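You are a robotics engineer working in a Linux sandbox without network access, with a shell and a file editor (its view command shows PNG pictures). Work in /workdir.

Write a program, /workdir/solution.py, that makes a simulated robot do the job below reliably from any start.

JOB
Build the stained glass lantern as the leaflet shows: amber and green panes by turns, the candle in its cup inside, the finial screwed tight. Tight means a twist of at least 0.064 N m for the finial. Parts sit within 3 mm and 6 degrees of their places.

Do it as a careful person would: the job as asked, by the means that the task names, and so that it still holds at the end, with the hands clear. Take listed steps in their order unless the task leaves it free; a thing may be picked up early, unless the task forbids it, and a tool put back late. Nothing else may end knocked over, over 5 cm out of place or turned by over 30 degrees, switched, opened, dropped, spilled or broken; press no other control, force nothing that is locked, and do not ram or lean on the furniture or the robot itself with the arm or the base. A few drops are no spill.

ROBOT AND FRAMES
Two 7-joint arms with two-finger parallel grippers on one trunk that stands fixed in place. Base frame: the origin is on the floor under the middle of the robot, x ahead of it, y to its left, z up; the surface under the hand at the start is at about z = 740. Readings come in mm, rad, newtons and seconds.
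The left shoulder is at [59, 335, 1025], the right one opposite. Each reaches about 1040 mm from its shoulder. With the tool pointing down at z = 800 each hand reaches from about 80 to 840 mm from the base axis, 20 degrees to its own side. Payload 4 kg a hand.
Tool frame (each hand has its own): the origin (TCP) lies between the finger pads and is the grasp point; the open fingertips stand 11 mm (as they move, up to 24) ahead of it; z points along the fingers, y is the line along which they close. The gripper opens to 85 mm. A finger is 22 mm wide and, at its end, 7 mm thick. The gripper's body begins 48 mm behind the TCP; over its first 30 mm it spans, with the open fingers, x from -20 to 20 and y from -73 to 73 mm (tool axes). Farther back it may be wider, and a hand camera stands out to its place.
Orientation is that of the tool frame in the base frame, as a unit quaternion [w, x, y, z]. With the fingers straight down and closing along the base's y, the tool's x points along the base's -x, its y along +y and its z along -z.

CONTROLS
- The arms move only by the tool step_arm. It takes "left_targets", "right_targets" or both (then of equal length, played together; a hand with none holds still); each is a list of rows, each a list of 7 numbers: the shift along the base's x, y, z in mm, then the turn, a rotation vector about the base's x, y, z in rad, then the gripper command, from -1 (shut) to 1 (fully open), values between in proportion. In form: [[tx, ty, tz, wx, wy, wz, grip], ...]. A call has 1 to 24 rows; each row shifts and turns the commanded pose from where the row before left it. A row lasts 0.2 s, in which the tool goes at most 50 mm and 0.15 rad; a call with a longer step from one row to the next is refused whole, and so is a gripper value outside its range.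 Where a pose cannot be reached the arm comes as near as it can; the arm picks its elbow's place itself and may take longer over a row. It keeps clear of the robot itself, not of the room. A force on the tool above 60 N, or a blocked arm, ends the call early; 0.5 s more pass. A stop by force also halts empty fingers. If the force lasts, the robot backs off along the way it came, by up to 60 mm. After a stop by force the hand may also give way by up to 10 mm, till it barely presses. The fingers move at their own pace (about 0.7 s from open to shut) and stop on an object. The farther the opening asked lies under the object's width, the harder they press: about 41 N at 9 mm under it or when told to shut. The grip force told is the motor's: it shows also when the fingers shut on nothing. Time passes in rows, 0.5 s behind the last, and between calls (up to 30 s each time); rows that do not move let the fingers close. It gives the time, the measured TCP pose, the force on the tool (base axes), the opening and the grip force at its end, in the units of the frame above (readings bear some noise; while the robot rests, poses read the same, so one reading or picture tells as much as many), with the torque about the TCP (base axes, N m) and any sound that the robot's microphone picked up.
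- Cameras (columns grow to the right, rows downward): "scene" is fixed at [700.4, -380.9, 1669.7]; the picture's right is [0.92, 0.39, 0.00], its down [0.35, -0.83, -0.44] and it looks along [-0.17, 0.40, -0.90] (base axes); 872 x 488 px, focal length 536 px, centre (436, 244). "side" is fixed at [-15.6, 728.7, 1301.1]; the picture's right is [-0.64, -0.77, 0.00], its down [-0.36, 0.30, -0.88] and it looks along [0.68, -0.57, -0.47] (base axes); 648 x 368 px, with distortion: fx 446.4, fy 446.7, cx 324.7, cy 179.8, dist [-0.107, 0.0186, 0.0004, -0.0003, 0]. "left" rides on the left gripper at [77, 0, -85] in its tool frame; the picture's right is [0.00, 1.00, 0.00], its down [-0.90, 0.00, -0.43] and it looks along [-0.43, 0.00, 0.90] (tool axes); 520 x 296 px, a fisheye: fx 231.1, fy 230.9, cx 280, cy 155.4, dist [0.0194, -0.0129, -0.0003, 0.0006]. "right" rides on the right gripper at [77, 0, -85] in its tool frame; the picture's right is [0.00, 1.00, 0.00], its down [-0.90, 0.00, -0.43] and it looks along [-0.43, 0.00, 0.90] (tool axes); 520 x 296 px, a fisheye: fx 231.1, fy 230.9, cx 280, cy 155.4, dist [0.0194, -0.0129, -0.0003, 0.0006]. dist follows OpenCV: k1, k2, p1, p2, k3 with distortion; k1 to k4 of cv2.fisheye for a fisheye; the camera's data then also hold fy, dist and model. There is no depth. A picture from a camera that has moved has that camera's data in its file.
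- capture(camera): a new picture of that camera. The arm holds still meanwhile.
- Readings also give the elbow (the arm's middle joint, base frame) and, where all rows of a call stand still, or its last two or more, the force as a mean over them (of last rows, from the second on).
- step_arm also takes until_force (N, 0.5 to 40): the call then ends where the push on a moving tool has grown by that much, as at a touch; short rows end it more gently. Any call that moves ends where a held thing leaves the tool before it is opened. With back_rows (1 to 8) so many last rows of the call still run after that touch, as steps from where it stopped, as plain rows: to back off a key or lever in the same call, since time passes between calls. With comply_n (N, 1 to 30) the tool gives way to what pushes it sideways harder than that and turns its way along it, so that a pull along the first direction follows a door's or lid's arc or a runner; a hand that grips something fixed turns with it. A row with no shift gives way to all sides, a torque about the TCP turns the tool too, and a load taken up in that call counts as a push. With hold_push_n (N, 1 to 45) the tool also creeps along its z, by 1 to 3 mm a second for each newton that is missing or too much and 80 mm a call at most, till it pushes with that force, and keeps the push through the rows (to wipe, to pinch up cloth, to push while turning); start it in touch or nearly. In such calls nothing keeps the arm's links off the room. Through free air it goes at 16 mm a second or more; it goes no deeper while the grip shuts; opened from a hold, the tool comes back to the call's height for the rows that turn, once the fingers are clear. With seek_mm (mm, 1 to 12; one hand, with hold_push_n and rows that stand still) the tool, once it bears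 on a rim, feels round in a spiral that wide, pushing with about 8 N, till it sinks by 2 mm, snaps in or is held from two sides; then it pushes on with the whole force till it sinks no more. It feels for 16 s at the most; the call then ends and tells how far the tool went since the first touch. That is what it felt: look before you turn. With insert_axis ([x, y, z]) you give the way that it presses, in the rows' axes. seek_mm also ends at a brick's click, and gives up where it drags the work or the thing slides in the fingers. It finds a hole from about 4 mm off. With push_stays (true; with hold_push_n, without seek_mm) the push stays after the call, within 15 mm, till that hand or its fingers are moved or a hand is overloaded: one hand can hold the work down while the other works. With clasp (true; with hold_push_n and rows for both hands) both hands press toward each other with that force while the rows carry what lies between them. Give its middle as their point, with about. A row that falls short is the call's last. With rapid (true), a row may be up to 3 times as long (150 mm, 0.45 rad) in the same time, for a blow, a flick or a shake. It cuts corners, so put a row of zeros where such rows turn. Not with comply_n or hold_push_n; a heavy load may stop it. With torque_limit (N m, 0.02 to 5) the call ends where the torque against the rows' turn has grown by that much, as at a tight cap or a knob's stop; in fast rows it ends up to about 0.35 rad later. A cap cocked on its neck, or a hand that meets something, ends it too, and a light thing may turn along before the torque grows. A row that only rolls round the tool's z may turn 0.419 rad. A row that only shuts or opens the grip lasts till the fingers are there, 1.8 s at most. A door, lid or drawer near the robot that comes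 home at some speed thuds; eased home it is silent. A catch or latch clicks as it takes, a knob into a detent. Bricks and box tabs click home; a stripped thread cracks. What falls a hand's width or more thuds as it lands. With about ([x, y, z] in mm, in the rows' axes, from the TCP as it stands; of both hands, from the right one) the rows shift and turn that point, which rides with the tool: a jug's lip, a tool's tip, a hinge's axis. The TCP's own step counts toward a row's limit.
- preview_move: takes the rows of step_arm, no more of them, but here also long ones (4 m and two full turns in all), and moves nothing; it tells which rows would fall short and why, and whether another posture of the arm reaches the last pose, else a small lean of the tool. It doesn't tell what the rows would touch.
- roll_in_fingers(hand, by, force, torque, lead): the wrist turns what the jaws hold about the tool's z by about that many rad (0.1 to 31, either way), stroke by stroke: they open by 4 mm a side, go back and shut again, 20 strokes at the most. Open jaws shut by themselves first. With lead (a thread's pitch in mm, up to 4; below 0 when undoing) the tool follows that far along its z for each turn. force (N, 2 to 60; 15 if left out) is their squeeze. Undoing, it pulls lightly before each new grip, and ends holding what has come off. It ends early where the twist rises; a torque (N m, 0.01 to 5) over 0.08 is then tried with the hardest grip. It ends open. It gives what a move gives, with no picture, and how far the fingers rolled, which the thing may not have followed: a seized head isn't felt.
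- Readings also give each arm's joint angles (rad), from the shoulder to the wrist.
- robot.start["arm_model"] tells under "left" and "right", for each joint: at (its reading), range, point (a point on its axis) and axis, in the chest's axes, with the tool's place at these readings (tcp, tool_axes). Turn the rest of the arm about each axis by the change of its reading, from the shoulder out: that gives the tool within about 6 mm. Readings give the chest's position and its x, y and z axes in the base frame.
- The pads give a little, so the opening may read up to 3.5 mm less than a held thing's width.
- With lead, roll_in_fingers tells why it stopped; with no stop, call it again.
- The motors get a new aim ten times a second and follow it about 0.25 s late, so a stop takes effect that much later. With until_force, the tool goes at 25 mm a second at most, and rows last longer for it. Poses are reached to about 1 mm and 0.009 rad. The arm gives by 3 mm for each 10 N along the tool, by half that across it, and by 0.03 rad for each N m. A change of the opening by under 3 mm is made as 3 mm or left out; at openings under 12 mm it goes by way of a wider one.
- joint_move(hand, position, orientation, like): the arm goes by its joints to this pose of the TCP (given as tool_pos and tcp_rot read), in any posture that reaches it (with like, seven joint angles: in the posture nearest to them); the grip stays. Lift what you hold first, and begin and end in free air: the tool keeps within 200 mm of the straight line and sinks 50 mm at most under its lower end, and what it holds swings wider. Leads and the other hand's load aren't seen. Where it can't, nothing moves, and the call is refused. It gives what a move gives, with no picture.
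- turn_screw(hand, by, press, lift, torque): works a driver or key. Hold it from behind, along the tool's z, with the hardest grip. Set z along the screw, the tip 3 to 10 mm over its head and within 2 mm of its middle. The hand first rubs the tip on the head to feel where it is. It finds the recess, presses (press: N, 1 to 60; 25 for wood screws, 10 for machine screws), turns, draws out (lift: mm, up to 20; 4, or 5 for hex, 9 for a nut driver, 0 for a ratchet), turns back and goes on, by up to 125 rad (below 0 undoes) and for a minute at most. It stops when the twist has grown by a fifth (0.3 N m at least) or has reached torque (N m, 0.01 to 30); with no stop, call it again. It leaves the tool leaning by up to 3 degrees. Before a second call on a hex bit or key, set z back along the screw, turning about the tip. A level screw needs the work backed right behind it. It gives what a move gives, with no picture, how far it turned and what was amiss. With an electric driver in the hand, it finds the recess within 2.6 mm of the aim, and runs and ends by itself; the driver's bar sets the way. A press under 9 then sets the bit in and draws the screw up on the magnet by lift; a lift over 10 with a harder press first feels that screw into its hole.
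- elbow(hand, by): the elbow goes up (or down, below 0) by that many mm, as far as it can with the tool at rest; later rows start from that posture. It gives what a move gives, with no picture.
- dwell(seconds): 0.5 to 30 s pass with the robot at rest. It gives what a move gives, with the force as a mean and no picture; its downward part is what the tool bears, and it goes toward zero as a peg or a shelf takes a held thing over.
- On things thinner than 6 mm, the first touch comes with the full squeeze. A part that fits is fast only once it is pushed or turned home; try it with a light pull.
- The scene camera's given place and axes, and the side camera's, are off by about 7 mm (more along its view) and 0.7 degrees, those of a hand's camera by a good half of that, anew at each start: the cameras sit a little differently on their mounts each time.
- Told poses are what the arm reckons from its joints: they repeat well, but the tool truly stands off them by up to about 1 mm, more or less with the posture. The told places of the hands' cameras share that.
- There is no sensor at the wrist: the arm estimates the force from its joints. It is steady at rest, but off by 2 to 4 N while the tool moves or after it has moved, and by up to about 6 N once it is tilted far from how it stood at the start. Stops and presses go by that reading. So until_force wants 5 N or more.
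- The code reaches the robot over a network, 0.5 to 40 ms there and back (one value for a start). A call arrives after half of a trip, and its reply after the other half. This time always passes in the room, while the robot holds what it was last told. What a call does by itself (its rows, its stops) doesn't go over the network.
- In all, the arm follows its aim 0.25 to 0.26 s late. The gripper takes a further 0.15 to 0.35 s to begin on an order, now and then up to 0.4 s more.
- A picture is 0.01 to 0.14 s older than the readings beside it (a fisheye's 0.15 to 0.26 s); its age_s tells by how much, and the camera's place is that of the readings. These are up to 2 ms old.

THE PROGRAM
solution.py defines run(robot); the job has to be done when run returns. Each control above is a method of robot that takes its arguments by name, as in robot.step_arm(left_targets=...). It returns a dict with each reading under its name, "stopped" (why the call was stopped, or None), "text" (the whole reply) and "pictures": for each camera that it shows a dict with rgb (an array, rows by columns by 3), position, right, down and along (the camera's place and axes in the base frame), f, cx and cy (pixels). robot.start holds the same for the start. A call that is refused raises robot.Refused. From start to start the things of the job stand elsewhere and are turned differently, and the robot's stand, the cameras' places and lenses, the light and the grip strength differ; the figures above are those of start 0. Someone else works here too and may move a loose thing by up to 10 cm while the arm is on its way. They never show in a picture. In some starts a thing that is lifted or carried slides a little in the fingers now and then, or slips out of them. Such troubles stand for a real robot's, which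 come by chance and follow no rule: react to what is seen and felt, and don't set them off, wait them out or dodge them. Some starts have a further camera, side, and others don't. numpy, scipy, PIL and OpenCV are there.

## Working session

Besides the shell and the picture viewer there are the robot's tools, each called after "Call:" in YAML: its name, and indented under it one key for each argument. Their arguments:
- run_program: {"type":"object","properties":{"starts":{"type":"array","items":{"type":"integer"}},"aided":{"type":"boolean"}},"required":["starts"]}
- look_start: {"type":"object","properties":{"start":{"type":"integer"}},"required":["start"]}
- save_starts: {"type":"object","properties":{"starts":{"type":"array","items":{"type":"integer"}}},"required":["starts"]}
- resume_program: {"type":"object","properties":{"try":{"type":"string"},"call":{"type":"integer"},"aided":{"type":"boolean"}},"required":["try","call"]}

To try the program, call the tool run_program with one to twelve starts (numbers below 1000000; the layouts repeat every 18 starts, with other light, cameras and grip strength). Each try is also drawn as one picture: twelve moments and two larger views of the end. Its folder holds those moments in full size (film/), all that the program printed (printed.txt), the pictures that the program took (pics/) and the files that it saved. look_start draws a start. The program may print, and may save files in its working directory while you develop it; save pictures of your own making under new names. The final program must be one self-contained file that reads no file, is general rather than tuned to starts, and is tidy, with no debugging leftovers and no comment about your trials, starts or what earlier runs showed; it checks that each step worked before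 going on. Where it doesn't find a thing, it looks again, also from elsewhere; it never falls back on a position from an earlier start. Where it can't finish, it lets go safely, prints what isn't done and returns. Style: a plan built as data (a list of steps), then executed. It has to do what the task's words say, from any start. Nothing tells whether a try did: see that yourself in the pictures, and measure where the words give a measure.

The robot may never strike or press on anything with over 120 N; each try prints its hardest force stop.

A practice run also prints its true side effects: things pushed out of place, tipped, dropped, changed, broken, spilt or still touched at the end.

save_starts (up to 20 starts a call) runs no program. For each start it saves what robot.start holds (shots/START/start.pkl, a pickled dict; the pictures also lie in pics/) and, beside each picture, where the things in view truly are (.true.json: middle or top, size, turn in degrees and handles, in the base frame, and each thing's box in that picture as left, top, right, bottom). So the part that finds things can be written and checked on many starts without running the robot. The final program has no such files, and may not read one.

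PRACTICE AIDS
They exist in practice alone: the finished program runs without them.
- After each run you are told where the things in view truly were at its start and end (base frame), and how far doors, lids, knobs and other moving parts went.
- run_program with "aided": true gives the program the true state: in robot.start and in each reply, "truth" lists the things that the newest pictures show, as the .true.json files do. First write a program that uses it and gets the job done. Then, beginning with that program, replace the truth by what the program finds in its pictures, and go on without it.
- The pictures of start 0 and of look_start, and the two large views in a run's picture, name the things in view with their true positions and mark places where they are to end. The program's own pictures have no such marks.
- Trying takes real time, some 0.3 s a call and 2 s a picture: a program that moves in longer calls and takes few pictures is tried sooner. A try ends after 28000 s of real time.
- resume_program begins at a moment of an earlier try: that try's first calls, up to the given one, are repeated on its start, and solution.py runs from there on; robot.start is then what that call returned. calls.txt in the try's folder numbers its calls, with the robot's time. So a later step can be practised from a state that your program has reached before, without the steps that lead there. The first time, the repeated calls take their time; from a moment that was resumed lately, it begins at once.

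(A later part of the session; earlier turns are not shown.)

```bash
cd /workdir; cat src/30_vision.py
```

```text
# --------------------------------------------------------------------------------------- vision

TABLE_Z = 740.0
WORKSPACE = np.array([[250.0, 860.0], [-550.0, 650.0]])     # where things are looked for: x and y
CELL = 4.0                                                  # of the grid that is searched
BLUR = 0.4                                                  # pixels by which a whole outline may look too wide
GLINT = [0.5 * (name in ("brass", "pale")) for name in MATERIALS]     # the odds of an overexposed pixel
CONTRAST = np.array([[0.5, 0.5, 0.5], [1.5, -1.5, 0.0], [1.0, 1.0, -2.0]])    # tints count more than shadows


def colour_odds(features):
    """For each pixel, how likely each material is, by heavy-tailed bell curves."""
    odds = []
    for mean, spread, (a, b, c) in PALETTE.values():
        whiten = inv(np.linalg.cholesky([[1, a, b], [a, 1, c], [b, c, 1]])) / spread
        distance = cv2.transform(cv2.transform(features, np.c_[whiten, -whiten @ mean]) ** 2, np.ones((1, 3)))
        odds.append(cv2.pow(4 + distance, -3.5) * np.float32(np.linalg.det(whiten)))
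    return np.dstack(odds) / sum(odds)[..., None]


def sample(image, pixels):
    pixels = pixels.astype(np.float32)
    return cv2.remap(image, pixels[..., 0], pixels[..., 1], cv2.INTER_LINEAR)


class View:
    """A picture of a hand's fisheye camera."""

    def __init__(self, arm, picture):
        self.arm = arm
        self.told = shift(*picture["position"])
        self.told[:3, :3] = Rotation.from_matrix(np.transpose([picture[k] for k in ("right", "down", "along")])).as_matrix()
        self.focal = np.array([picture["f"], picture["fy"]])
        self.centre = np.array([picture["cx"], picture["cy"]])
        self.bend = np.array([*picture["dist"][::-1], 1.0])
        self.hand = Thing("hand", arm.pose, solids=hand_solids(arm.width))
        self.size = picture["rgb"].shape[1::-1]
        self.grid = np.stack(np.meshgrid(*(np.arange(1.5, length, 4) for length in self.size)), -1)
        self.rgb = picture["rgb"].astype(np.float32)
        self.odds = colour_odds(self.balance())
        self.odds[picture["rgb"].max(2) > 230] = GLINT
        self.contrast = cv2.transform(self.rgb, CONTRAST)

    @property
    def pose(self):
        return self.told @ self.arm.mount

    def project(self, points):
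        local = apply(inv(self.pose), points)
        off_axis = norm(local[..., :2], axis=-1, keepdims=True) + 1e-9
        angle = np.arctan2(off_axis, local[..., 2:])
        bent = angle * np.polyval(self.bend, np.minimum(angle, 1.3) ** 2)
        return self.centre + self.focal * local[..., :2] / off_axis * bent

    def rays(self, pixels):
        flat = (pixels - self.centre) / self.focal
        angle = bent = norm(flat, axis=-1, keepdims=True) + 1e-9
        for _ in range(4):
            angle = bent / np.polyval(self.bend, angle ** 2)
        return np.concatenate([flat / bent * np.sin(angle), np.cos(angle)], -1) @ self.pose[:3, :3].T

    def inside(self, pixels, margin=3):
        return (((pixels > margin) & (pixels < np.subtract(self.size, 1 + margin))).all(-1)
                & (norm((pixels - self.centre) / self.focal, axis=-1) < 1.08))

    def scene(self, things):
        """The hand and the things; what the hand holds is put where it was for this picture."""
        return [self.hand, *(Thing(thing.kind, thing.seat, self.hand) if thing.carrier is self.arm else thing for thing in things)]

    def free_of(self, things):
        """Which points of the picture's coarse grid show neither the hand nor one of the things."""
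        distances = cast(place(self.pose), self.rays(self.grid).reshape(-1, 3), self.scene(things))[2]
        return self.inside(self.grid, 0) & ~ndimage.binary_dilation(np.isfinite(distances).reshape(self.grid.shape[:2]))

    def balance(self):
        """Balances the picture on the table's grey. Returns each pixel's colour as in the PALETTE."""
        rays, origin = self.rays(self.grid), place(self.pose)
        ground = origin[:2] + rays[..., :2] * (origin[2] - TABLE_Z) / np.maximum(-rays[..., 2:], 1e-3)
        table = self.free_of([]) & ((ground > WORKSPACE[:, 0] + 40) & (ground < WORKSPACE[:, 1] - 80)).all(-1)
        small = cv2.resize(self.rgb, table.shape[::-1], interpolation=cv2.INTER_AREA) + 1
        bright, tint = small.mean(2), small / small.mean(2, keepdims=True)
        table &= bright > 0.55 * np.percentile(bright[table], 80)
        self.arm.whites.append(np.median(tint[table], axis=0))
        off_white = np.abs(tint - np.median(self.arm.whites, axis=0)).max(2)
        table &= off_white < max(0.025, np.percentile(off_white[table], 10))
        level = np.median(bright[table])
        self.rgb /= np.median(tint[table], axis=0) * level
        light = ((ndimage.gaussian_filter(table * bright / level, 6) + 0.02)
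                 / (ndimage.gaussian_filter(table.astype(np.float32), 6) + 0.02))
        red, green, blue = cv2.split(cv2.GaussianBlur(self.rgb, (0, 0), 0.7) / cv2.resize(light, self.size)[..., None] + 0.05)
        return np.log(np.dstack([(red + green + blue) / 3.15, red / green, blue / green])).astype(np.float32)


class Outline:
    """Points on those edges of a thing that a view should show, given the other things."""

    def __init__(self, thing, view, things):
        self.thing, self.view = thing, view
        pose = thing.pose
        eye = apply(inv(pose), place(view.pose))
        points, tangents, owners = [], [], []
        for solid in thing.solids:
            ahead = (solid.middle - eye) / norm(solid.middle - eye)
            across = np.cross(ahead, np.eye(3)[np.abs(ahead).argmin()])
            rays = solid.points - eye
            flat = rays @ np.transpose([across, np.cross(ahead, across)]) / np.maximum(rays @ ahead, 1)[:, None]
            corners = solid.points[cv2.convexHull(flat.astype(np.float32), returnPoints=False)[:, 0]]
            corners = np.vstack([corners, corners[:1]])
            lengths = norm(np.diff(view.project(apply(pose, corners)), axis=0), axis=1) + 1e-6
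            marks = np.r_[0, lengths.cumsum()]
            steps = np.arange(0, marks[-1], max(2.0, np.sqrt(marks[-1]) / 6))
            side = np.searchsorted(marks, steps, "right") - 1
            tangents.append(np.diff(corners, axis=0)[side] / lengths[side, None])
            points.append(corners[side] + tangents[-1] * (steps - marks[side])[:, None])
            owners += [solid] * len(steps)
        self.points, self.tangents = np.vstack(points), np.vstack(tangents)
        pixels, normals = self.pixels()
        rays = view.rays(np.vstack([pixels - 0.5 * normals, pixels + 2.0 * normals]))
        scene = dict.fromkeys([thing, *view.scene(other for other in things if other is not thing)])
        solids, materials, distances = (a.reshape(2, -1) for a in cast(place(view.pose), rays, scene))
        keep = (view.inside(pixels) & (solids[0] == np.array(owners)) & (materials[0] != materials[1])
                & (distances[1] > distances[0] - 8) & ~np.isin(solids[1], view.hand.solids))
        if thing is view.hand:
            keep &= np.isin(solids[0], thing.solids[:2])
        self.points, self.tangents, self.materials = self.points[keep], self.tangents[keep], materials[:, keep]

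    def pixels(self):
        """Where the points lie in the picture, and the edge's outward normals there."""
        pixels, further = self.view.project(apply(self.thing.pose, [self.points, self.points + 0.1 * self.tangents]))
        along = (further - pixels) / (norm(further - pixels, axis=1, keepdims=True) + 1e-9)
        return pixels, along[:, ::-1] * [1, -1]

    def measure(self, reach):
        """Looks across the edge, about reach pixels far. Returns for each point how far out the edge
        is seen, how clear it is (0 to 1), how well it confirms the pose, and how the point's pixel
        moves out as the point shifts."""
        pixels, normals = self.pixels()
        steps = np.arange(-np.ceil(1.6 * reach) - 3, np.ceil(1.6 * reach) + 3.1, 0.5)
        lines = pixels[:, None] + steps[:, None] * normals[:, None]
        colour, odds = sample(self.view.contrast, lines), sample(self.view.odds, lines)
        own = odds[..., self.thing.materials].sum(2)
        alien = odds[..., [TABLE, OTHER]].sum(2) + 1 - own
        stands_out = ((own[:, (steps < -0.7) & (steps > -3.2)].max(1) > 0.3)
                      & ((alien[:, steps > 2].mean(1) > 0.5) | (self.materials[1] != TABLE)))
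        narrow, wide = colour[:, 6:-2] - colour[:, 2:-6], colour[:, 8:] - colour[:, :-8]
        slope = np.maximum((narrow * wide).sum(2) / (norm(wide, axis=2) + 1e-3), 0)
        rows = np.arange(len(pixels))
        inner = odds[rows, :, self.materials[0]] - odds[rows, :, self.materials[1]]
        shaded = (self.materials[1] == TABLE) & (self.materials[0] != OTHER)
        inner[shaded] = 0.5 * (inner - odds[..., TABLE] - 2 * odds[..., OTHER])[shaded]
        fitting = np.clip(0.25 + inner[:, :-8] - inner[:, 8:], 0.03, 1)
        steps = steps[4:-4]
        peaks = (slope[:, 1:-1] >= slope[:, :-2]) & (slope[:, 1:-1] > slope[:, 2:])
        score = (np.sqrt(slope) * fitting * np.exp(-0.5 * (steps / reach) ** 2))[:, 1:-1] * peaks
        best = score.argmax(1) + 1
        before, top, after = (slope[rows, best + k] for k in (-1, 0, 1))
        offset = steps[best] + 0.25 * np.clip((after - before) / (2 * top - before - after + 1e-6), -2, 2)
        clearness = np.clip(top / 0.12 - 0.15, 0, 1) * (score.max(1) > 0) * np.minimum(4 * fitting[rows, best], 1)
        moved = self.view.project(apply(self.thing.pose, self.points) + 0.1 * np.eye(3)[:, None])
        confirms = ((clearness > 0.12) & stands_out) / (1 + (offset / 1.8) ** 4)
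        return offset, clearness, confirms, ((moved - pixels) * normals).sum(2).T / 0.1


def outlines(thing, views, things):
    found = (Outline(thing, view, things) for view in views if view.inside(view.project(apply(thing.pose, thing.corners))).any())
    return [outline for outline in found if len(outline.points) > 3]


def quality(thing, views, things):
    """The share of the thing's outline that the views confirm; low where little of it is in view."""
    confirms = [outline.measure(1.5)[2] for outline in outlines(thing, views, things)]
    return sum(part.sum() for part in confirms) / max(sum(map(len, confirms)), 40)


def pull(points, gradient, pivot):
    """How the points' pixels move out as a body shifts along and turns about the pivot's axes."""
    return np.hstack([gradient @ pivot[:3, :3], np.cross(points - place(pivot), gradient) @ pivot[:3, :3]])


def adjust(free, views, things, reaches=(5, 3, 1.5), mount_play=None):
    """Moves things till their outlines lie on the edges in the views, and with mount_play the cameras
    on their mounts too. free gives for each thing a pivot and its play: how far it is likely to
    shift along and to turn about the pivot's axes."""
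    bodies = list(free) + (list(dict.fromkeys(view.arm for view in views)) if mount_play else [])
    plays = [free[body][1] if body in free else mount_play for body in bodies]
    spread = np.concatenate([[*play[:3], *np.radians(play[3:])] for play in plays]) + 1e-5
    slot = {body: slice(6 * k, 6 * k + 6) for k, body in enumerate(bodies)}
    total = np.zeros(len(spread))
    for reach in reaches:
        edges = [outline for thing in free for outline in
                 outlines(thing, [view for view in views if thing.kind != "hand" or thing is view.hand], things)]
        for _ in range(3):
            matrix, vector = np.diag(spread ** -2.0), -total / spread ** 2
            for outline in edges:
                thing, view = outline.thing, outline.view
                offset, clearness, _, gradient = outline.measure(reach)
                points = apply(thing.pose, outline.points)
                rows = np.zeros((len(points), len(spread)))
                rows[:, slot[thing]] = pull(points, gradient, free[thing][0])
                if mount_play:
                    rows[:, slot[view.arm]] = -pull(points, gradient, view.pose)
                weight = clearness / (1 + (2 * offset / reach) ** 2) * min(1.0, 150 / len(points))
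                weighted = rows.T * weight
                weighted -= np.outer(weighted.sum(1), weight) / (weight.sum() + BLUR ** -2)
                matrix += weighted @ rows
                vector += weighted @ offset
            step = np.linalg.solve(matrix, vector)
            total += step
            for body in bodies:
                if body in free:
                    pivot = free[body][0]
                    body.pose = pivot @ twist(step[slot[body]]) @ inv(pivot) @ body.pose
                else:
                    body.mount = body.mount @ twist(step[slot[body]])


def on_table(thing):
    """The pivot and the play of a thing that stands or lies on something level."""
    return shift(*thing.middle), (10, 10, 0, 0, 0, 12)


def in_slot(thing):
    """The pivot and the play of a pane that stands in a rack."""
    return thing.pose, (0.7, 2, 0, 0.3, 1.5, 1)


def in_seat(thing):
    """The pivot and the play of a part that has been fitted, but may not be fully down."""
    return thing.pose, (1, 1, 5, 0.5, 0.5, 1)


def anyhow(thing):
    """The pivot and the play of a thing that may be tilted or off the table."""
    return shift(*thing.middle), (6, 6, 6, 8, 8, 8)


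def in_hand(thing):
    """The pivot and the play of a held thing, which slides downwards if at all."""
    tool = thing.carrier.pose
    pivot = shift(*apply(tool, [0, 0, 12])) @ turn_z(bearing(tool[:3, 1]) - 90)
    return pivot, (0.6, 0.5, 6, 0.5, 1.2 if thing.kind in PANES else 0.6, 2 if thing.kind == "roof" else 0.5)


def refine(thing, starts, play, views, things, least):
    """Adjusts the thing from each of the poses in starts and keeps the one that the views confirm best.
    Returns whether its quality reaches least; if not, the thing is left as it was."""
    best, seat = least, thing.seat
    for pose in starts:
        thing.pose = pose
        adjust({thing: play(thing)}, views, things, reaches=(5, 3, 2, 1.5))
        score = quality(thing, views, things)
        if score > best:
            best, seat = score + 0.02, thing.seat
    thing.seat = seat
    return best > least


def candidates(thing, poses, views, things, area):
    """The most likely places in the area for the thing in one of the poses, going by its colours."""
    riders = [other for other in things if other.rides_on(thing)]
    known = [other for other in things if other is not thing and other not in riders]
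    materials = list({material for part in (thing, *riders) for material in part.materials} - {OTHER})
    xs, ys = (np.arange(low - 100, high + 100, CELL) for low, high in area)
    shares = [(view, view.odds[..., materials].sum(2), view.free_of(known).astype(np.float32)) for view in views]
    layers, found = {}, []
    for rest in poses:
        z = TABLE_Z + round(apply(rest, thing.solids[0].middle)[2])
        if z not in layers:
            points = np.stack(np.meshgrid(xs, ys, [z]), -1)[:, :, 0]
            total, weight = 0, 0.05
            for view, share, free in shares:
                pixels = view.project(points)
                trust = sample(free, (pixels - 1.5) / 4)
                total, weight = total + trust * sample(share, pixels), weight + trust
            layers[z] = total / weight
        footprint = np.zeros((53, 53), np.uint8)
        hull = cv2.convexHull(np.int32(16 * (26 + apply(rest, thing.corners)[:, :2] / CELL)))
        cv2.fillConvexPoly(footprint, hull, 1, shift=4)
        distance = ndimage.distance_transform_edt(1 - footprint)
        ring = (distance > 1) & (distance < 4.5)
        score = cv2.filter2D(layers[z], -1, footprint / footprint.sum() - ring / ring.sum())[25:-25, 25:-25]
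        for row, column in np.argwhere((score == ndimage.maximum_filter(score, 9)) & (score > 0.15)):
            found.append((score[row, column], shift(xs[column + 25], ys[row + 25], TABLE_Z) @ rest))
    chosen = []
    for _, pose in sorted(found, key=lambda entry: -entry[0]):
        alike = [other for other in chosen if abs(other[2, 2] - pose[2, 2]) < 0.5]
        if len(alike) < 5 and all(norm(place(pose) - place(other)) > 25 or norm(rotation_vector(inv(other) @ pose)) > 0.7
                                  for other in alike):
            chosen.append(pose)
    return chosen


def tumbled(thing, views, things, area, seed):
    """A pose in the area, at any tilt, in which the thing's body covers much of its colour and little else."""
    dice = np.random.default_rng(seed)
    body = thing.solids[thing.kind in PANES]
    points = dice.dirichlet([0.5 / len(body.points)] * len(body.points), 80) @ (body.points - body.middle)
    shares = []
    for view in views:
        others = view.scene(other for other in things if other is not thing)
        expected = cast(place(view.pose), view.rays(view.grid).reshape(-1, 3), others)[1].reshape(view.grid.shape[:2])
        share = sample(cv2.blur(np.minimum(3 * view.odds[..., body.material], 1), (4, 4)), view.grid)
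        share = cv2.morphologyEx(share, cv2.MORPH_CLOSE, np.ones((5, 5))) - 0.4
        shares.append(np.where(ndimage.binary_dilation(expected == body.material), np.minimum(share, 0), share))
    grid = box(*(np.arange(low, high, 8) for low, high in area), TABLE_Z + np.arange(2, 130, 8))
    score = sum(sample(share, (view.project(grid.reshape(-1, 16, 3)) - 1.5) / 4) for view, share in zip(views, shares))
    places = np.repeat(grid[np.argsort(-score.ravel())[:200]], 20, axis=0)
    turns = Rotation.random(len(places), dice)
    for spread in (1.0, 1.0, 0.7, 0.5, 0.3, 0.2, 0.1, 0.05, 0.0):
        spun, score = np.einsum("nij,kj->nki", turns.as_matrix(), points), 0
        places[:, 2] = np.maximum(places[:, 2], TABLE_Z - spun[..., 2].min(1))
        for view, share in zip(views, shares):
            pixels = view.project(spun + places[:, None])
            centred = pixels - pixels.mean(1, keepdims=True)
            size = np.abs(np.linalg.det(centred.transpose(0, 2, 1) @ centred)) ** 0.5
            score += size * sample(share, (pixels - 1.5) / 4).mean(1)
        best = np.repeat(np.argsort(-score)[:50], 30)
        turns = Rotation.from_rotvec(dice.normal(0, 0.3 * spread, (len(best), 3))) * turns[best]
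        places = places[best] + dice.normal(0, 8 * spread, (len(best), 3))
    return twist([*places[0], *turns[0].as_rotvec()]) @ shift(*-body.middle)
```

```bash
cd /workdir; cat src/40_bench.py
```

```text
# ---------------------------------------------------------------------------------------- bench

CLEARANCE = 25.0        # between the highest thing and whatever travels over it
PARKED = {"left": pointing_down(330, 480, TABLE_Z + 270, 90), "right": pointing_down(330, -370, TABLE_Z + 270, -90)}
SURVEY = [      # from where the whole table is seen: hand, x, y, height and yaw
    ("right", 560, -100, 300, -60), ("right", 560, -330, 300, -150), ("right", 420, -330, 220, -250), ("right", 520, -200, 200, -90),
    ("left", 560, 120, 300, 20), ("left", 580, 450, 300, 140), ("left", 420, 400, 220, 260), ("left", 520, 250, 200, 90),
]
FOUND = {"candle": 0.68}        # the least quality of a thing that was searched for; else 0.55
STILL_THERE = {"cup": 0.35}     # the least quality of a thing where it was expected; else 0.48


def gap(points, things):
    """How far each point is from the things, taken as reaching down to the table."""
    least = np.full(len(points), np.inf)
    for solid in (apply(thing.pose, solid.points) for thing in things for solid in thing.solids):
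        corners = cv2.convexHull(solid[:, :2].astype(np.float32))[:, 0]
        sides = np.roll(corners, -1, axis=0) - corners
        offsets = points[:, None, :2] - corners
        along = np.clip((offsets * sides).sum(2) / (sides ** 2).sum(1), 0, 1)
        level = norm(offsets - along[..., None] * sides, axis=2).min(1)
        inside = (sides[:, 0] * offsets[..., 1] > sides[:, 1] * offsets[..., 0]).all(1)
        least = np.minimum(least, np.maximum(np.where(inside, -level, level), points[:, 2] - solid[:, 2].max()))
    return least


def hand_points(width):
    """Points on the outside of the hand, in the tool frame."""
    tip, half = fingertip(width), width / 2
    fingers = [box((-11, 0, 11), span(y), (z,)) for y, z in
               ((half, tip), (half + 7, tip), (half + 13, tip - 12), (half + 20, tip - 38))]
    body = box(span(20), np.linspace(-half - 31, half + 31, 7), (-48,))
    camera = box((-60, 60, 80, 100), (-22, 0, 22), (-65, -105))
    wrist = rings(8, *((48, z) for z in range(-100, -311, -35)))
    return np.vstack([*fingers, body, camera, wrist])


def at_rest(thing):
    """The thing's pose, set level on the table."""
    spot = shift(*thing.middle[:2], TABLE_Z)
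    if thing.upright:
        return spot @ turn_z(bearing(thing.pose[:3, 0]))
    return spot @ turn_z(bearing(-thing.pose[:3, 2])) @ LYING[thing.kind]


def glass_colour(pane, views):
    spots = apply(pane.pose, box((0,), span(17), (70, 80, 90)))[None]
    votes = sum(sample(view.odds, view.project(spots))[0].sum(0) for view in views)
    return max(PANES, key=lambda colour: votes[MATERIALS.index(colour)])


class Bench:
    """Knows where the things are, looks for them, and takes the hands over them."""

    def __init__(self, robot):
        self.robot = robot
        self.left, self.right = self.arms = Arm(robot, "left"), Arm(robot, "right")
        self.things = []
        self.setbacks = 0       # in the present step

    def the(self, kind):
        return next(thing for thing in self.things if thing.kind == kind)

    def resting(self, *skipped):
        return [thing for thing in self.things if thing not in skipped and not any(map(thing.rides_on, self.arms))]

    def by_distance(self, point):
        return sorted(self.arms, key=lambda arm: arm.distance(point))

    def over(self, arm, pose):
        """The pose, raised till the hand and its load clear everything."""
        top = max([TABLE_Z + 115] + [apply(thing.pose, thing.corners)[:, 2].max() for thing in self.resting()])
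        hang = apply(arm.held.seat, arm.held.corners)[:, 2].max() if arm.held else 0
        return arm.within_reach(at_height(pose, max(top + max(hang, 24) + CLEARANCE, pose[2, 3])))

    def rise(self, arm):
        goal = self.over(arm, arm.pose)
        if goal[2, 3] > arm.pose[2, 3] + 3:
            arm.move(goal)

    def park(self, arm):
        if norm(place(arm.pose) - place(PARKED[arm.side])) > 40:
            self.rise(arm)
            arm.move(self.over(arm, PARKED[arm.side]))
            arm.call("elbow", by=100)

    def make_way(self, arm):
        self.park(self.left if arm is self.right else self.right)

    def travel(self, arm, pose):
        self.make_way(arm)
        self.rise(arm)
        arm.move(self.over(arm, pose))

    def look(self, arm):
        arm.rest()
        return View(arm, self.robot.capture(camera=arm.side)["pictures"][arm.side])

    def look_from(self, side, x, y, height, yaw):
        arm = getattr(self, side)
        self.travel(arm, pointing_down(x, y, TABLE_Z + height, yaw))
        return self.look(arm)

    def views_around(self, point, height):
        """Pictures of a place from two sides and from above, by the nearest hand."""
        arm = self.by_distance(point)[0]
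        outward = bearing(point - arm.shoulder)
        x, y, _ = point + apply(turn_z(outward), [np.clip(arm.distance(point) - 40, 380, 600) - arm.distance(point), 0, 0])
        for yaw in (90, -90, 180):
            yield self.look_from(arm.side, x, y, height, outward + yaw + 20 * (self.setbacks % 3 - 1))

    def survey(self):
        """Finds all things, and how the cameras sit on their mounts."""
        self.things = []
        views = [self.look_from(side, x - 15 * self.setbacks, y, height, yaw + 25 * (-1) ** self.setbacks * (self.setbacks > 0))
                 for side, x, y, height, yaw in SURVEY]
        adjust({view.hand: (UPRIGHT, (0,) * 6) for view in views}, views, [], (10, 6, 3, 1.5), (4, 4, 8, 0.3, 0.3, 0.3))
        for kinds in (("frame", "roof", "rack", "rack"), ("cup", "finial", "candle")):
            for kind in kinds:
                thing = Thing(kind, UPRIGHT)
                panes = [Thing("amber", slot, thing) for slot in SLOTS if kind == "rack"]
                if not self.search(thing, views, WORKSPACE, self.things + panes):
                    raise Setback(f"no {kind} is seen")
                self.things += [thing, *(Thing(glass_colour(pane, views), pane.seat, thing) for pane in panes)]
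            loose = {thing: on_table(thing) for thing in self.things if thing.carrier is None}
            adjust(loose, views, self.things, (4, 2, 1.5), (2, 2, 3, 0.4, 0.4, 0.4))
        if sum(thing.kind == "green" for thing in self.things) != 3:
            raise Setback("three panes of each colour are not seen")

    def search(self, thing, views, area, things):
        """Looks for the thing in the area, at its height if it rides on another. Returns whether it is there."""
        height = thing.pose[2, 3] - TABLE_Z if thing.carrier else 0
        starts = candidates(thing, [shift(z=height) @ pose for pose in rests(thing.kind)], views, things, area)
        if not refine(thing, starts, on_table, views, things, FOUND.get(thing.kind, 0.55)):
            return False
        panes = [pane for pane in things if pane.carrier is thing and pane.kind in PANES]
        if panes:
            scores = []
            for _ in range(360 // SYMMETRY[thing.kind]):
                thing.pose = thing.pose @ turn_z(SYMMETRY[thing.kind])
                scores.append((sum(quality(pane, views, things) for pane in panes), len(scores), thing.pose))
            thing.pose = max(scores)[2]
        return True

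    def find(self, thing, views):
        """Searches for a thing that is not where it was: in the views, then around there, then everywhere."""
        centre, seat = thing.middle, thing.seat
        near = np.clip(centre[:2, None] + [-140, 140], WORKSPACE[:, :1], WORKSPACE[:, 1:])
        others = [other for other in self.things
                  if not (isinstance(thing.carrier, Thing) and (other is thing.carrier or other.rides_on(thing.carrier)))]
        chances = itertools.chain([(views, near)], (([view], near) for view in self.views_around(centre, 260)),
                                  (([self.look_from(*stop)], WORKSPACE) for stop in SURVEY))
        seen = []
        for more, area in chances:
            seen += more
            if seen and self.search(thing, seen, area, others):
                if thing.carrier:
                    thing.carrier.pose, thing.seat = thing.pose @ inv(seat), seat
                return
        raise Setback(f"the {thing.name} is not found")

    def refit(self, thing, view):
        """Corrects the pose of a resting thing. Returns whether it is about where it was expected."""
        least = STILL_THERE.get(thing.kind, 0.48)
        if thing.kind in PANES and thing.carrier:
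            slot = thing.carrier.pose @ min(SLOTS, key=lambda slot: norm(place(slot) - place(thing.seat)))
            return refine(thing, [thing.pose, slot @ turn_y(-2), slot @ turn_y(2)], in_slot, [view], self.things, least)
        return refine(thing, [thing.pose], on_table, [view], self.things, least)

    def locate(self, thing, view):
        """Corrects the pose of a resting thing. If it is elsewhere, finds it and raises a Setback."""
        rack = thing.carrier if thing.kind in PANES else None
        if rack:
            self.locate(rack, view)
        if not self.refit(thing, view):
            self.find(rack or thing, [view])
            raise Setback(f"the {thing.name} was not where it had been")
```

```bash
cd /workdir; cat src/50_job.py; cat dev/hook.py dev/drop.py dev/replay.py
```

```text
# ------------------------------------------------------------------------------------------ job

GRIP = {        # the width that the fingers hold, and the height of the TCP over the upright thing's foot
    "cup": (44.0, 30.0), "candle": (37.5, 45.5), "amber": (56.0, 102.0), "green": (56.0, 102.0),
    "roof": (32.0, 68.0), "finial": (24.5, 29.0), "frame": (14.5, 114.0),
}
APPROACH = 45.0         # from this far above a grip the hand feels its way
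POST_HEIGHT = 115.0
SCREWED_HOME = 64.0     # the height of the finial's foot on the roof
TIGHT = 0.15            # N m


def opening(thing):
    return GRIP[thing.kind][0] + (16 if thing.kind in PANES else 21)


def grips(thing, leans=(0,)):
    """The ways to take a thing from above: a cost and the tool's pose in the thing's frame."""
    height = GRIP[thing.kind][1]
    if thing.kind == "frame":
        return [(0, turn_z(30 + face) @ pointing_down(53.8, side, height, yaw))
                for face in range(0, 360, 60) for side in span(30) for yaw in span(90)]
    if thing.upright:
        poses = [pointing_down(0, 0, height, yaw) for yaw in range(0, 360, 180 if thing.kind in PANES else 15)]
    else:
        poses = [turn_y(90) @ pointing_down(-0.43 * thing.corners[:, 2].max(), 0, 15, yaw) for yaw in (0, 180)]
    return [(abs(lean) / 2, pose @ shift(z=12) @ turn_y(lean) @ shift(z=-12)) for pose in poses for lean in leans]


def slant_grip(thing):
    """The grip from 45 degrees that clears the table both while the thing lies and when it stands."""
    over_axis = 10 - LYING[thing.kind][2, 3]
    return turn_y(90) @ pointing_down(-9.5, 0, over_axis, 180) @ turn_y(45) @ shift(z=-fingertip(GRIP[thing.kind][0]))


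def stood_up(pose):
    """Where a thing that lies in this pose comes to stand when it is tipped onto its foot."""
    return shift(*apply(pose, [0, 0, 23])[:2], TABLE_Z) @ turn_z(bearing(-pose[:3, 2]))


def pane_seat(face):
    return turn_z(30 + 60 * face) @ shift(56, 0, 14)


class Job(Bench):
    """The steps of the plan. Each may be begun again after a Setback, in whatever state that left."""

    def __init__(self, robot):
        super().__init__(robot)
        self.origin = self.goal = None      # carrier and seat from which the held thing came, and for which it is bound

    def holder(self):
        return next((arm for arm in self.arms if arm.held), None)

    def room(self, thing, tools):
        """The least gap between the open hand in these poses and the other things."""
        return gap(np.vstack([apply(tool, hand_points(opening(thing))) for tool in tools]), self.resting(thing)).min()

    def choose_grip(self, thing, arms, ways):
        """The arm and the grip that are in reach and leave the hand the most room."""
        options = []
        for (rank, arm), (cost, grip) in itertools.product(enumerate(arms), ways):
            tool = thing.pose @ grip
            halfway = shift(*(place(self.over(arm, tool)) - place(tool)) * [0.4, 0.4, 0.5]) @ tool
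            room = self.room(thing, [tool, halfway])
            if room > 1:
                options.append((cost + 6 * rank - min(room, 20) + 3 * tool[0, 0] + arm.strain(tool), len(options), arm, grip))
        for _, _, arm, grip in sorted(options):
            tool = thing.pose @ grip
            self.make_way(arm)
            if arm.can_pass([self.over(arm, tool), shift(z=APPROACH) @ tool, tool]):
                return arm, grip
        raise Setback(f"no hand can get at the {thing.name}")

    def grasp(self, thing, arms, ways):
        arm, grip = self.choose_grip(thing, arms, ways)
        width = GRIP[thing.kind][0]
        self.travel(arm, thing.pose @ grip)
        arm.jaws(opening(thing))
        self.locate(thing, self.look(arm))
        if (thing.pose @ grip)[2, 3] + APPROACH < arm.pose[2, 3] - 20:
            arm.move(shift(z=APPROACH) @ thing.pose @ grip, step=20)
            self.locate(thing, self.look(arm))
        tool = thing.pose @ grip
        arm.settle(shift(z=APPROACH) @ tool)
        if arm.feel(place(tool) - place(arm.pose), force=8) and arm.pose[2, 3] > tool[2, 3] + 4:
            raise Setback(f"the fingers met something at the {thing.name}")
        arm.jaws(width - 12)
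        if abs(arm.width - width) > 3.5:
            arm.jaws(opening(thing))
            raise Setback(f"the fingers missed the {thing.name}")
        off_centre = (inv(arm.pose) @ thing.pose @ grip)[1, 3]
        thing.pose = shift(*-off_centre * arm.pose[:3, 1]) @ thing.pose
        self.refit(thing, self.look(arm))
        self.origin, self.goal = (thing.carrier, thing.seat), None
        thing.hand_over(arm)
        arm.held = thing
        return arm

    def take(self, thing, arms, leans=(0,)):
        arm = self.grasp(thing, arms, grips(thing, leans))
        arm.move(shift(z=32) @ arm.pose, step=10)
        self.rise(arm)
        return arm

    def has_lost(self, arm):
        return arm.width < GRIP[arm.held.kind][0] - 6

    def look_at_load(self, arm):
        """Takes a picture and corrects the held thing's pose, for it may have slid."""
        view, thing = self.look(arm), arm.held
        if self.has_lost(arm):
            raise Setback(f"the {thing.name} slipped out")
        refine(thing, [shift(z=-slide) @ thing.pose for slide in (0, 7, 14, 21)], in_hand, [view], self.things, 0.3)
        return view

    def let_go(self, arm, carrier=None, spare=12):
        """Opens the fingers and draws them back. The thing then rides on the carrier."""
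        thing, arm.held = arm.held, None
        thing.hand_over(carrier)
        if carrier is None:
            thing.pose = at_rest(thing)
        arm.jaws(GRIP[thing.kind][0] + spare)
        arm.move(arm.pose @ shift(z=-30), step=12)

    def lower(self, arm, height):
        """Lowers the hand until it touches, which should be at this height. Returns how far above it stopped."""
        arm.feel([0, 0, height + 3 - arm.pose[2, 3]]) or arm.feel([0, 0, -9], step=1, force=5)
        return arm.pose[2, 3] - height

    def set_down(self, arm, pose):
        """Brings the held thing to a pose on the table."""
        thing = arm.held
        self.goal = None, pose
        self.look_at_load(arm)
        tool = pose @ inv(thing.seat)
        arm.move(shift(z=min(30, arm.pose[2, 3] - tool[2, 3])) @ tool, step=20)
        if abs(self.lower(arm, tool[2, 3])) > 15:
            raise Setback(f"something is under the {thing.name}")
        arm.feel([0, 0, 1])
        self.let_go(arm, spare=20)

    def spots(self, thing, arms):
        """Free places on the table that the arms reach well, the roomiest first."""
        grid = box(range(370, 600, 20), range(-380, 480, 20), (TABLE_Z,))
        reached = np.all([(arm.distance(grid) > 380) & (arm.distance(grid) < 650) for arm in arms], axis=0)
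        room = gap(grid, self.resting(thing)) - norm(thing.corners[:, :2], axis=1).max()
        order = np.argsort(norm(grid - thing.middle, axis=1) / 50 - np.minimum(room, 90))
        return [grid[k] for k in order if reached[k] and room[k] > 25]

    def carry_to(self, arm, poses):
        """Puts the held thing down in the first of these poses that the hand reaches with room to spare."""
        thing = arm.held
        for pose in poses:
            tool = pose @ inv(thing.seat)
            if self.room(thing, [tool]) > 8 and arm.can_pass([self.over(arm, tool), tool]):
                self.travel(arm, tool)
                return self.set_down(arm, pose)
        raise Setback(f"there is no free place for the {thing.name}")

    def put_aside(self, arm, arms):
        """Puts a held pane back into its rack, and anything else on the table where the arms reach it."""
        thing, (rack, seat) = arm.held, self.origin
        if rack:
            slot = min(SLOTS, key=lambda slot: norm(place(slot) - place(seat)))
            self.insert(arm, rack, [(0, slot), (0, slot @ turn_z(180))])
            return self.let_go(arm, rack)
        rest = UPRIGHT if thing.upright else LYING[thing.kind]
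        self.carry_to(arm, (shift(*spot) @ turn_z(yaw) @ rest for spot in self.spots(thing, arms)[:12] for yaw in range(0, 360, 45)))

    def insert(self, arm, base, seats, deepest=None):
        """Lowers the held thing into one of its seats on base, and returns that seat. seats: a cost and a pose
        in the base's frame. With deepest, the TCP stops at that height, and the thing is to slide home by itself."""
        thing = arm.held

        def tool(seat):
            pose = base.pose @ seat @ inv(thing.seat)
            return at_height(pose, max(pose[2, 3], deepest or 0))

        self.make_way(arm)
        for _, seat in sorted(seats, key=lambda entry: entry[0] + arm.strain(tool(entry[1]))):
            hover = self.over(arm, tool(seat))
            if arm.can_pass([hover, at_height(tool(seat), hover[2, 3] - 10), tool(seat)]):
                break
        else:
            raise Setback(f"the {arm.side} hand does not reach the {thing.name}'s seat")
        self.goal = base, seat
        if thing.kind == "roof":
            towards_shoulder = np.sign(hover[:3, 1] @ (arm.shoulder - place(hover)))
            self.travel(arm, hover @ shift(y=190 * towards_shoulder))
            self.locate(base, self.look_at_load(arm))
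        self.travel(arm, tool(seat))
        for miss in ((0, 0), (0, 0), (1.3, 0), (-1.3, 0), (0, 1.3), (0, -1.3)):
            view = self.look_at_load(arm)
            if thing.kind != "roof":
                self.locate(base, view)
            aim = tool(seat) @ shift(*miss)
            arm.settle(at_height(aim, self.over(arm, aim)[2, 3] - 10))
            if aim[2, 3] == deepest:
                arm.feel([0, 0, deepest - arm.pose[2, 3]])
                short = arm.pose[2, 3] - deepest
            else:
                short = self.lower(arm, aim[2, 3])
            if short < 3.5:
                arm.feel([0, 0, 1])
                return seat
            arm.move(at_height(arm.pose, self.over(arm, aim)[2, 3] - 10), step=10)
        raise Setback(f"the {thing.name} does not go into its seat")

    def leave(self, arm, base, seat):
        """Lets go of the held thing in its seat and checks that it sits there."""
        thing = arm.held
        self.let_go(arm, base, spare=8 if thing.kind in PANES else 12)
        thing.seat = seat
        self.rise(arm)
        self.confirm(thing, self.look(arm))

    def stands_proud(self, thing, view):
        """How far a fitted thing is seen above its seat; None if it is not seen there."""
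        base, seat = thing.carrier, thing.seat
        self.refit(base, view)
        starts = [shift(z=height) @ thing.pose for height in (0, 8, 16)]
        seen = refine(thing, starts, in_seat, [view], self.things, STILL_THERE.get(thing.kind, 0.48))
        offset, thing.seat = place(thing.seat) - place(seat), seat
        return offset[2] if seen and norm(offset[:2]) < 4.5 else None

    def confirm(self, thing, view):
        """Checks that a thing sits in its seat, from other sides too if need be; else finds where it is."""
        for view in itertools.chain([view], self.views_around(thing.middle, 180)):
            proud = self.stands_proud(thing, view)
            if proud is not None and proud < 4:
                return
            if proud is not None:
                self.press_home(thing, view.arm, proud)
        self.mislay(thing, view)
        raise Setback(f"the {thing.name} did not stay in its seat")

    def press_home(self, thing, arm, proud):
        top = apply(thing.pose, [0, 0, thing.solids[0].points[:, 2].max()])
        tool = pointing_down(*top + [0, 0, fingertip(0)], bearing(arm.pose[:3, 1]) - 90)
        if thing.kind in PANES:
            self.travel(arm, tool)
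            arm.jaws(0)
            arm.feel([0, 0, tool[2, 3] - arm.pose[2, 3]], force=8)
            self.rise(arm)
            arm.jaws(opening(thing))

    def mislay(self, thing, view):
        """Finds a thing that has fallen on the table."""
        x, y, _ = thing.middle
        thing.carrier, thing.seat = None, shift(x, y, TABLE_Z)
        self.find(thing, [view])

    def recover(self):
        """Gets the hands clear after a Setback, and finds what may have slipped out of them."""
        for arm in self.arms:
            arm.rest()
            thing = arm.held
            if thing and thing.kind == "frame":
                self.let_go(arm, spare=21)
            elif thing and self.has_lost(arm):
                x, y, _ = thing.middle
                self.let_go(arm)
                self.rise(arm)
                view = self.look(arm)
                for thing.carrier, thing.seat in filter(None, (self.goal, self.origin)):
                    fitted = thing.carrier and thing.carrier.kind != "rack"
                    if norm(thing.middle[:2] - [x, y]) < 40 and (
                            self.stands_proud(thing, view) is not None if fitted else self.refit(thing, view)):
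                        break
                else:
                    thing.carrier, thing.seat = None, shift(x, y, TABLE_Z)
                    self.mislay(thing, view)
            self.rise(arm)

    def fetch_frame(self, arms=None, radius=605):
        """Slides the frame round the other things till it is within this radius of the arms' shoulders."""
        arms, frame = arms or self.arms, self.the("frame")
        if max(arm.distance(frame.middle) for arm in arms) < radius + 10:
            return
        start = frame.middle[:2]
        ahead = self.free_path(frame, arms, radius)[-1] - start
        ways = [(-4 * np.cos(np.radians(bearing(place(frame.pose @ grip)[:2] - start) - bearing(ahead))), grip) for _, grip in grips(frame)]
        arm = self.grasp(frame, self.by_distance(frame.middle), ways)
        for point in self.free_path(frame, arms, radius):
            if arm.feel([*(point - frame.middle[:2]), 0], step=5, force=15):
                raise Setback("the frame is stuck")
        self.let_go(arm, spare=21)
        self.rise(arm)
        view = self.look(arm)
        if not self.refit(frame, view):
            self.find(frame, [view])
        if max(arm.distance(frame.middle) for arm in arms) > radius + 10:
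            raise Setback("the frame did not come along")

    def free_path(self, frame, arms, radius):
        """The points of the frame's shortest way into the radius that keeps off the other things."""
        xs, ys = np.arange(390, 800, 5.0), np.arange(-250, 300, 5.0)
        grid = box(xs, ys, (TABLE_Z,))
        arrived = np.max([arm.distance(grid) for arm in arms], axis=0) < radius
        room = gap(grid, [thing for thing in self.resting(frame) if not thing.rides_on(frame)]) - 83
        start = norm(grid - frame.middle, axis=1).argmin()
        open_nodes, parents = [(0.0, start, start)], {}
        while open_nodes:
            cost, node, parent = heapq.heappop(open_nodes)
            if node in parents:
                continue
            parents[node] = parent
            if arrived[node] and room[node] > 12:
                path = [node]
< truncated lines 313-330 >
...lying, above @ standing, standing,
                                  standing @ shift(z=-50)]))

    def lay_for_tipping(self, thing):
        """Lays a thing where and how the left hand can tip it, or else where that hand can take it on."""
        arm = self.holder() or (self.left if self.left.distance(thing.middle) < 670 else self.right)
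        spots = self.spots(thing, [arm, self.left])
        poses = [shift(*spot) @ turn_z(bearing(spot - self.left.shoulder) + side) @ LYING[thing.kind]
                 for side in (90, -90) for spot in spots]
        good = (pose for pose in poses if all(self.can_tip(thing, shift(x) @ pose) for x in span(10)))
        poses = list(itertools.islice(good, 3)) + poses * (arm is self.right)
        self.carry_to(self.holder() or self.take(thing, [arm], leans=(0, -15, 15)), poses)

    def stand_up(self, thing):
        """Stands a lying thing on its foot, by taking it at a slant and leaning the hand over the other way."""
        arm = self.holder()
        if not arm or arm.pose[2, 2] < -0.85:
            if thing.upright:
                return
            for _ in range(3):
                if not self.holder():
                    self.make_way(self.left)
                    if self.can_tip(thing, thing.pose):
                        break
                self.lay_for_tipping(thing)
            arm = self.grasp(thing, [self.left], [(0, slant_grip(thing))])
        pose = stood_up(self.origin[1])
        arm.move(at_height(arm.pose, (pose @ inv(thing.seat))[2, 3] + APPROACH + 10), step=10)
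        arm.move(shift(z=APPROACH + 10) @ pose @ inv(thing.seat))
        self.set_down(arm, pose)
        self.locate(thing, self.look(arm))

    def pick(self, thing, reach, leans=(0,)):
        """Takes an upright thing with a hand that has the frame within reach, too."""
        frame = self.the("frame")
        if thing.kind not in PANES:
            self.stand_up(thing)
        if self.holder():
            return self.holder()
        nearest, other = self.by_distance(thing.middle)
        arms = [arm for arm in (nearest, other) if arm.distance(frame.middle) < reach + 10
                and (arm is nearest or arm.distance(thing.middle) < 690)]
        if not arms:
            self.fetch_frame([nearest], reach)
        return self.take(thing, arms or [nearest], leans)

    def fit_round(self, kind, height):
        """Lowers the cup or the candle into the frame, with the fingers between the posts."""
        thing, frame = self.the(kind), self.the("frame")
        if thing.carrier is not frame:
            arm = self.pick(thing, reach=675)
            own = bearing((DOWN @ thing.seat)[:3, 0])
            seats = [(0, shift(z=height) @ turn_z(yaw + own)) for yaw in range(0, 360, 60)]
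            self.leave(arm, frame, self.insert(arm, frame, seats))

    def fit_pane(self, colour, face):
        """Slides a pane down the grooves of a face, as far as the fingers get before the posts."""
        frame = self.the("frame")
        panes = [thing for thing in self.things if thing.kind == colour]
        if any(pane.carrier is frame and norm(place(pane.seat) - place(pane_seat(face))) < 10 for pane in panes):
            return
        loose = [pane for pane in panes if pane.carrier is not frame]
        pane = min(loose, key=lambda pane: (pane.carrier not in self.arms, min(arm.distance(pane.middle) for arm in self.arms)))
        if not pane.upright:
            raise Setback(f"a {pane.name} lies flat")
        arm = self.pick(pane, reach=615, leans=(0, -12, 12))
        seats = [pane_seat(face) @ turn_z(flip) for flip in (0, 180)]
        camera_outside = [(seat @ inv(pane.seat))[:2, 0] @ seat[:2, 3] > 0 for seat in seats]
        lowest = abs((pane.seat[0, 2] * 11)) + fingertip(arm.width)
        seat = self.insert(arm, frame, [(10 * outside, seat) for outside, seat in zip(camera_outside, seats)],
                           deepest=TABLE_Z + POST_HEIGHT + lowest + 1.5)
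        self.leave(arm, frame, seat)

    def fit_roof(self):
        roof, frame = self.the("roof"), self.the("frame")
        if roof.carrier is not frame:
            arm = self.pick(roof, reach=650, leans=(0, -12, 12))
            self.leave(arm, frame, self.insert(arm, frame, [(0, shift(z=107) @ turn_z(yaw)) for yaw in range(0, 360, 60)]))

    def screw_finial(self):
        """Sets the finial on the stud and turns it till it is down and no longer gives to the twist."""
        finial, roof = self.the("finial"), self.the("roof")
        if finial.carrier is not roof:
            arm = self.pick(finial, reach=650)
            seat = self.insert(arm, roof, [(0, shift(z=SCREWED_HOME + 6) @ turn_z(yaw)) for yaw in range(0, 360, 30)])
            self.let_go(arm, roof)
            finial.seat = seat
        arm, grip = self.choose_grip(finial, self.by_distance(finial.middle), grips(finial))
        self.travel(arm, finial.pose @ grip)
        arm.jaws(opening(finial))
        self.locate(roof, self.look(arm))
        arm.settle(shift(z=30) @ finial.pose @ grip)
        if arm.feel([0, 0, -30], force=8):
            raise Setback("the fingers met something at the finial")
        turned, tight = 0.0, False
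        while not tight and turned < 70:
            reply = arm.call("roll_in_fingers", by=20, force=15, torque=TIGHT, lead=1.0)
            turned += reply["fingers rolled"]
            tight = "torque" in (reply["stopped"] or "") and reply["fingers rolled"] < 0.2
            if reply["fingers rolled"] < 0.2 and not tight:
                break
        arm.jaws(opening(finial))
        arm.move(shift(z=50) @ arm.pose, step=12)
        finial.seat = at_height(finial.seat, SCREWED_HOME)
        self.confirm(finial, self.look(arm))
        if not tight:
            raise Setback("the finial does not get tight")

    def clear_hands(self):
        for arm in self.arms:
            self.park(arm)


PLAN = [
    ("find the parts", Job.survey, ()),
    ("set the cup into the frame", Job.fit_round, ("cup", 34.0)),
    ("set the candle into the cup", Job.fit_round, ("candle", 37.0)),
    ("bring the frame within reach of both hands", Job.fetch_frame, ()),
    *((f"slide the {colour} pane into face {face + 1}", Job.fit_pane, (colour, face))
      for colour, faces in (("amber", (0, 2, 4)), ("green", (1, 3, 5))) for face in faces),
    ("put the roof on", Job.fit_roof, ()),
    ("screw the finial tight", Job.screw_finial, ()),
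    ("take the hands away", Job.clear_hands, ()),
]
TRIES = 8


def attempt(job, action, *arguments):
    """Runs an action; returns whether it went through."""
    try:
        action(job, *arguments)
        return True
    except (Setback, job.robot.Refused) as setback:
        print("Setback:", setback)
        return False


def put_down(job):
    arm = job.holder()
    if arm:
        job.put_aside(arm, [arm])


def carry_out(job, action, arguments):
    """Tries a step again after each setback; after every third, from a fresh grip."""
    for job.setbacks in range(TRIES):
        if attempt(job, action, *arguments):
            return True
        attempt(job, Job.recover)
        if job.setbacks % 3 == 2:
            attempt(job, put_down) or attempt(job, Job.recover)
    return False


def run(robot):
    job = Job(robot)
    for number, (_, action, arguments) in enumerate(PLAN):
        if not carry_out(job, action, arguments):
            attempt(job, put_down)
            attempt(job, Job.clear_hands)
            print("Not done:", "; ".join(title for title, _, _ in PLAN[number:]))
            return
    print("The lantern is built.")


# ---- dev logging (not part of the final program)
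import pickle, sys, time, traceback
LOG, TEXT = [], []
def note(*a):
    TEXT.append(' '.join(str(x) for x in a))
def callers():
    f = sys._getframe(2); names = []
    while f:
        n = f.f_code.co_name
        if n not in ('attempt', 'carry_out', 'run', '_run', '<genexpr>', '<listcomp>', 'call', 'play', '<module>', 'main', 'wrapped'): names.append(n)
        if n == 'attempt': break
        f = f.f_back
    return '<'.join(names[:4])
class Spy:
    def __init__(s, robot): s.robot, s.start, s.Refused, s.t, s.truth, s.n = robot, robot.start, robot.Refused, 0, None, 0
    def __getattr__(s, name):
        def call(**kw):
            r = getattr(s.robot, name)(**kw); s.n += 1
            if isinstance(r, dict):
                s.t = r.get('time_s', s.t)
                if name == 'capture': s.truth, s.pic = r.get('truth'), r['pictures'][kw['camera']]
                extra = [l for l in r['text'].split('\n') if not l.startswith(('left_', 'right_', 'left joints', 'right joints', 'time_s', 'chest', 'stops so', 'hardest', 'stopped in row', 'taken', 'every row'))]
                if extra and name not in ('elbow', 'capture'): note('   >>', name, s.t, callers(), str(extra)[:230])
            return r
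        return call
NAMES = {'frame': 'lantern frame', 'cup': 'candle cup', 'candle': 'lantern candle', 'roof': 'lantern roof', 'finial': 'finial', 'rack': 'pane rack', 'amber': 'amber pane', 'green': 'green pane'}
def true_error(thing):
    c = [t for t in SPY.truth or [] if t['name'] == NAMES[thing.kind]]
    if not c: return ''
    mid = apply(thing.pose, [0, 0, c[0]['size'][2] / 2]); t = min(c, key=lambda t: norm(t['centre'] - mid))
    return 'err %s tilt %s/%.1f' % ((mid - t['centre']).round(1).tolist(), t['tilt'], np.degrees(np.arccos(np.clip(thing.pose[2, 2], -1, 1))))
_look, _refine, _attempt, _run, _quality, _lower = Bench.look, refine, attempt, run, quality, Job.lower
def look(self, arm):
    view = _look(self, arm)
    LOG.append(dict(tag=callers(), t=SPY.t, side=arm.side, tool=arm.pose, w=arm.width, pic=SPY.pic, truth=SPY.truth, mount=arm.mount,
                    held=arm.held and self.things.index(arm.held), belief=[(t.kind, t.pose) for t in self.things]))
    note(f'[{len(LOG) - 1}] t={SPY.t:.0f} call={SPY.n} {arm.side} {LOG[-1]["tag"]} w={arm.width}', place(arm.pose).round(1).tolist())
    return view
Bench.look = look
def lower(self, arm, height):
    r = _lower(self, arm, height); note('   lower short %.1f' % r); return r
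Job.lower = lower
SCORES = []
def quality(*a):
    q = _quality(*a); SCORES.append(round(float(q), 2)); return q
def refine(thing, starts, play, views, things, least):
    SCORES.clear(); before = thing.pose
    ok = _refine(thing, starts, play, views, things, least)
    note('   fit', thing.kind, play.__name__, 'OK' if ok else 'FAIL', SCORES, 'moved', (place(thing.pose) - place(before)).round(1).tolist(), true_error(thing))
    return ok
def attempt(job, action, *arguments):
    note('==', action.__name__, *arguments, 't', SPY.t)
    try: action(job, *arguments); return True
    except (Setback, job.robot.Refused) as e:
        print(f'[{len(LOG) - 1}]', action.__name__, *arguments, '|', e); note('SETBACK', e); return False
def run(robot):
    global SPY
    SPY = Spy(robot)
    try: _run(SPY)
    except Exception: print(traceback.format_exc()[-700:])
    finally:
        pickle.dump(LOG, open('log.pkl', 'wb')); open('notes.txt', 'w').write('\n'.join(TEXT) + '\n')

# ---- dev: drop experiment
import random
def drop(job, kind, face):
    frame = job.the('frame')
    c = [t for t in job.things if t.kind == kind and t.carrier is not frame and not getattr(t, 'gone', 0)]
    thing = c[0]; thing.gone = 1
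    arm = job.grasp(thing, job.by_distance(thing.middle), grips(thing, (0, -12, 12)))
    arm.move(shift(z=32) @ arm.pose, step=10)
    job.make_way(arm)
    up = job.over(arm, arm.pose)
    to = at_height(shift(*(place(frame.pose @ pane_seat(face)) if kind in PANES else frame.middle) - place(up)) @ up, up[2, 3]) @ turn_z(random.uniform(-60, 60))
    u = random.random()
    rows = arm.course([up], ROW_SHIFT / 2, ROW_TURN)[0]
    if u > 0.4:
        arm.move(up); rows = arm.course([arm.within_reach(to)], ROW_SHIFT, ROW_TURN)[0]
    k = random.randrange(max(len(rows) - 1, 1))
    for r in rows[k:]: r[6] = (GRIP[kind][0] + 10) / 42.5 - 1
    arm.grip = rows[-1][6]
    arm.play(rows)
    thing.hand_over(None); arm.held = None
    job.robot.dwell(seconds=2)
    where = thing.middle if u > 0.4 else place(up)
    mid = (place(up) + place(arm.pose)) / 2; mid[2] = TABLE_Z
    thing.seat = shift(0, 2000, 0)
    for view in job.views_around(mid, 260): LOG[-1]['tag'] = 'dropped ' + kind
    T = [t for t in SPY.truth if t['name'] == NAMES[kind]]
    note('DROP', kind, 'rise' if u <= 0.4 else 'travel', k, len(rows), [(t['centre'], t['tilt']) for t in T])
PLAN = [("s", Job.survey, ()), ("c", drop, ("cup", 0)), ("c", drop, ("candle", 0)), ("f", Job.fetch_frame, ()),
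        *(("p", drop, (c, f)) for c, fs in (("amber", (0, 2, 4)), ("green", (1, 3, 5))) for f in fs), ("r", drop, ("roof", 0))]
def carry_out(job, action, arguments):
    for job.setbacks in range(1 if action is drop else 4):
        if attempt(job, action, *arguments): break
        attempt(job, Job.recover)
        arm = job.holder()
        if arm: attempt(job, put_down)
    return True
import os; os.environ['OMP_NUM_THREADS']='1'
import sys,types,pickle,glob,numpy as np,cv2
sys.path.insert(0,'dev')
np.set_printoptions(precision=2,suppress=True,linewidth=220)
def load(edit=None):
    m=types.ModuleType('sol'); sys.modules['sol']=m
    s=''.join(open(f).read() for f in sorted(glob.glob('src/[0-9]*.py')))
    if edit: s=edit(s)
    exec(compile(s,'sol','exec'),m.__dict__); return m
S=load()
class FakeArm:
    def __init__(s,side): s.side=side; s.mount=np.eye(4); s.whites=[]
class Run:
        s.L=pickle.load(open(path+'/log.pkl','rb')); s.arms={k:FakeArm(k) for k in('left','right')}
        for e in s.L[:8]: s.view(e)
    def view(s,e):
        a=s.arms[e['side']]; a.pose=e['tool']; a.width=e['w']; a.mount=e['mount']; v=S.View(a,e['pic']); v.raw=e['pic']['rgb']; return v
    def things(s,e):
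        T=[S.Thing(k,p) for k,p in e['belief']]
        if e['held'] is not None and e['held'] is not False: a=s.arms[e['side']]; a.pose=e['tool']; T[e['held']].hand_over(a)
        return T
def draw(view,things,which=None,scale=3,crop=None,gamma=0.75):
    im=(255*(view.raw/255.)**gamma).astype(np.uint8)
    im=cv2.resize(im,None,fx=scale,fy=scale,interpolation=cv2.INTER_CUBIC)
    for t in (things if which is None else which):
        o=S.Outline(t,view,things)
        if len(o.points)<1: continue
        px,n=o.pixels(); off,cl,ok,_=o.measure(1.5)
        for p,c in zip(px,ok):
            cv2.circle(im,tuple(np.round(((p+.5)*scale-.5)*16).astype(int).tolist()),14,(0,255,0) if c>.5 else (255,0,0),-1,cv2.LINE_AA,4)
    if crop is not None:
        x0,y0,x1,y1=[int(c*scale) for c in crop]; im=im[y0:y1,x0:x1]
    return im
def best(thing,starts,play,views,things):
    seat=thing.seat; out=(0,seat)
    for p in starts:
        thing.pose=p; S.adjust({thing:play(thing)},views,things,reaches=(5,3,2,1.5)); q=S.quality(thing,views,things)
        if q>out[0]: out=(q,thing.seat)
    thing.seat=seat
    return out
```

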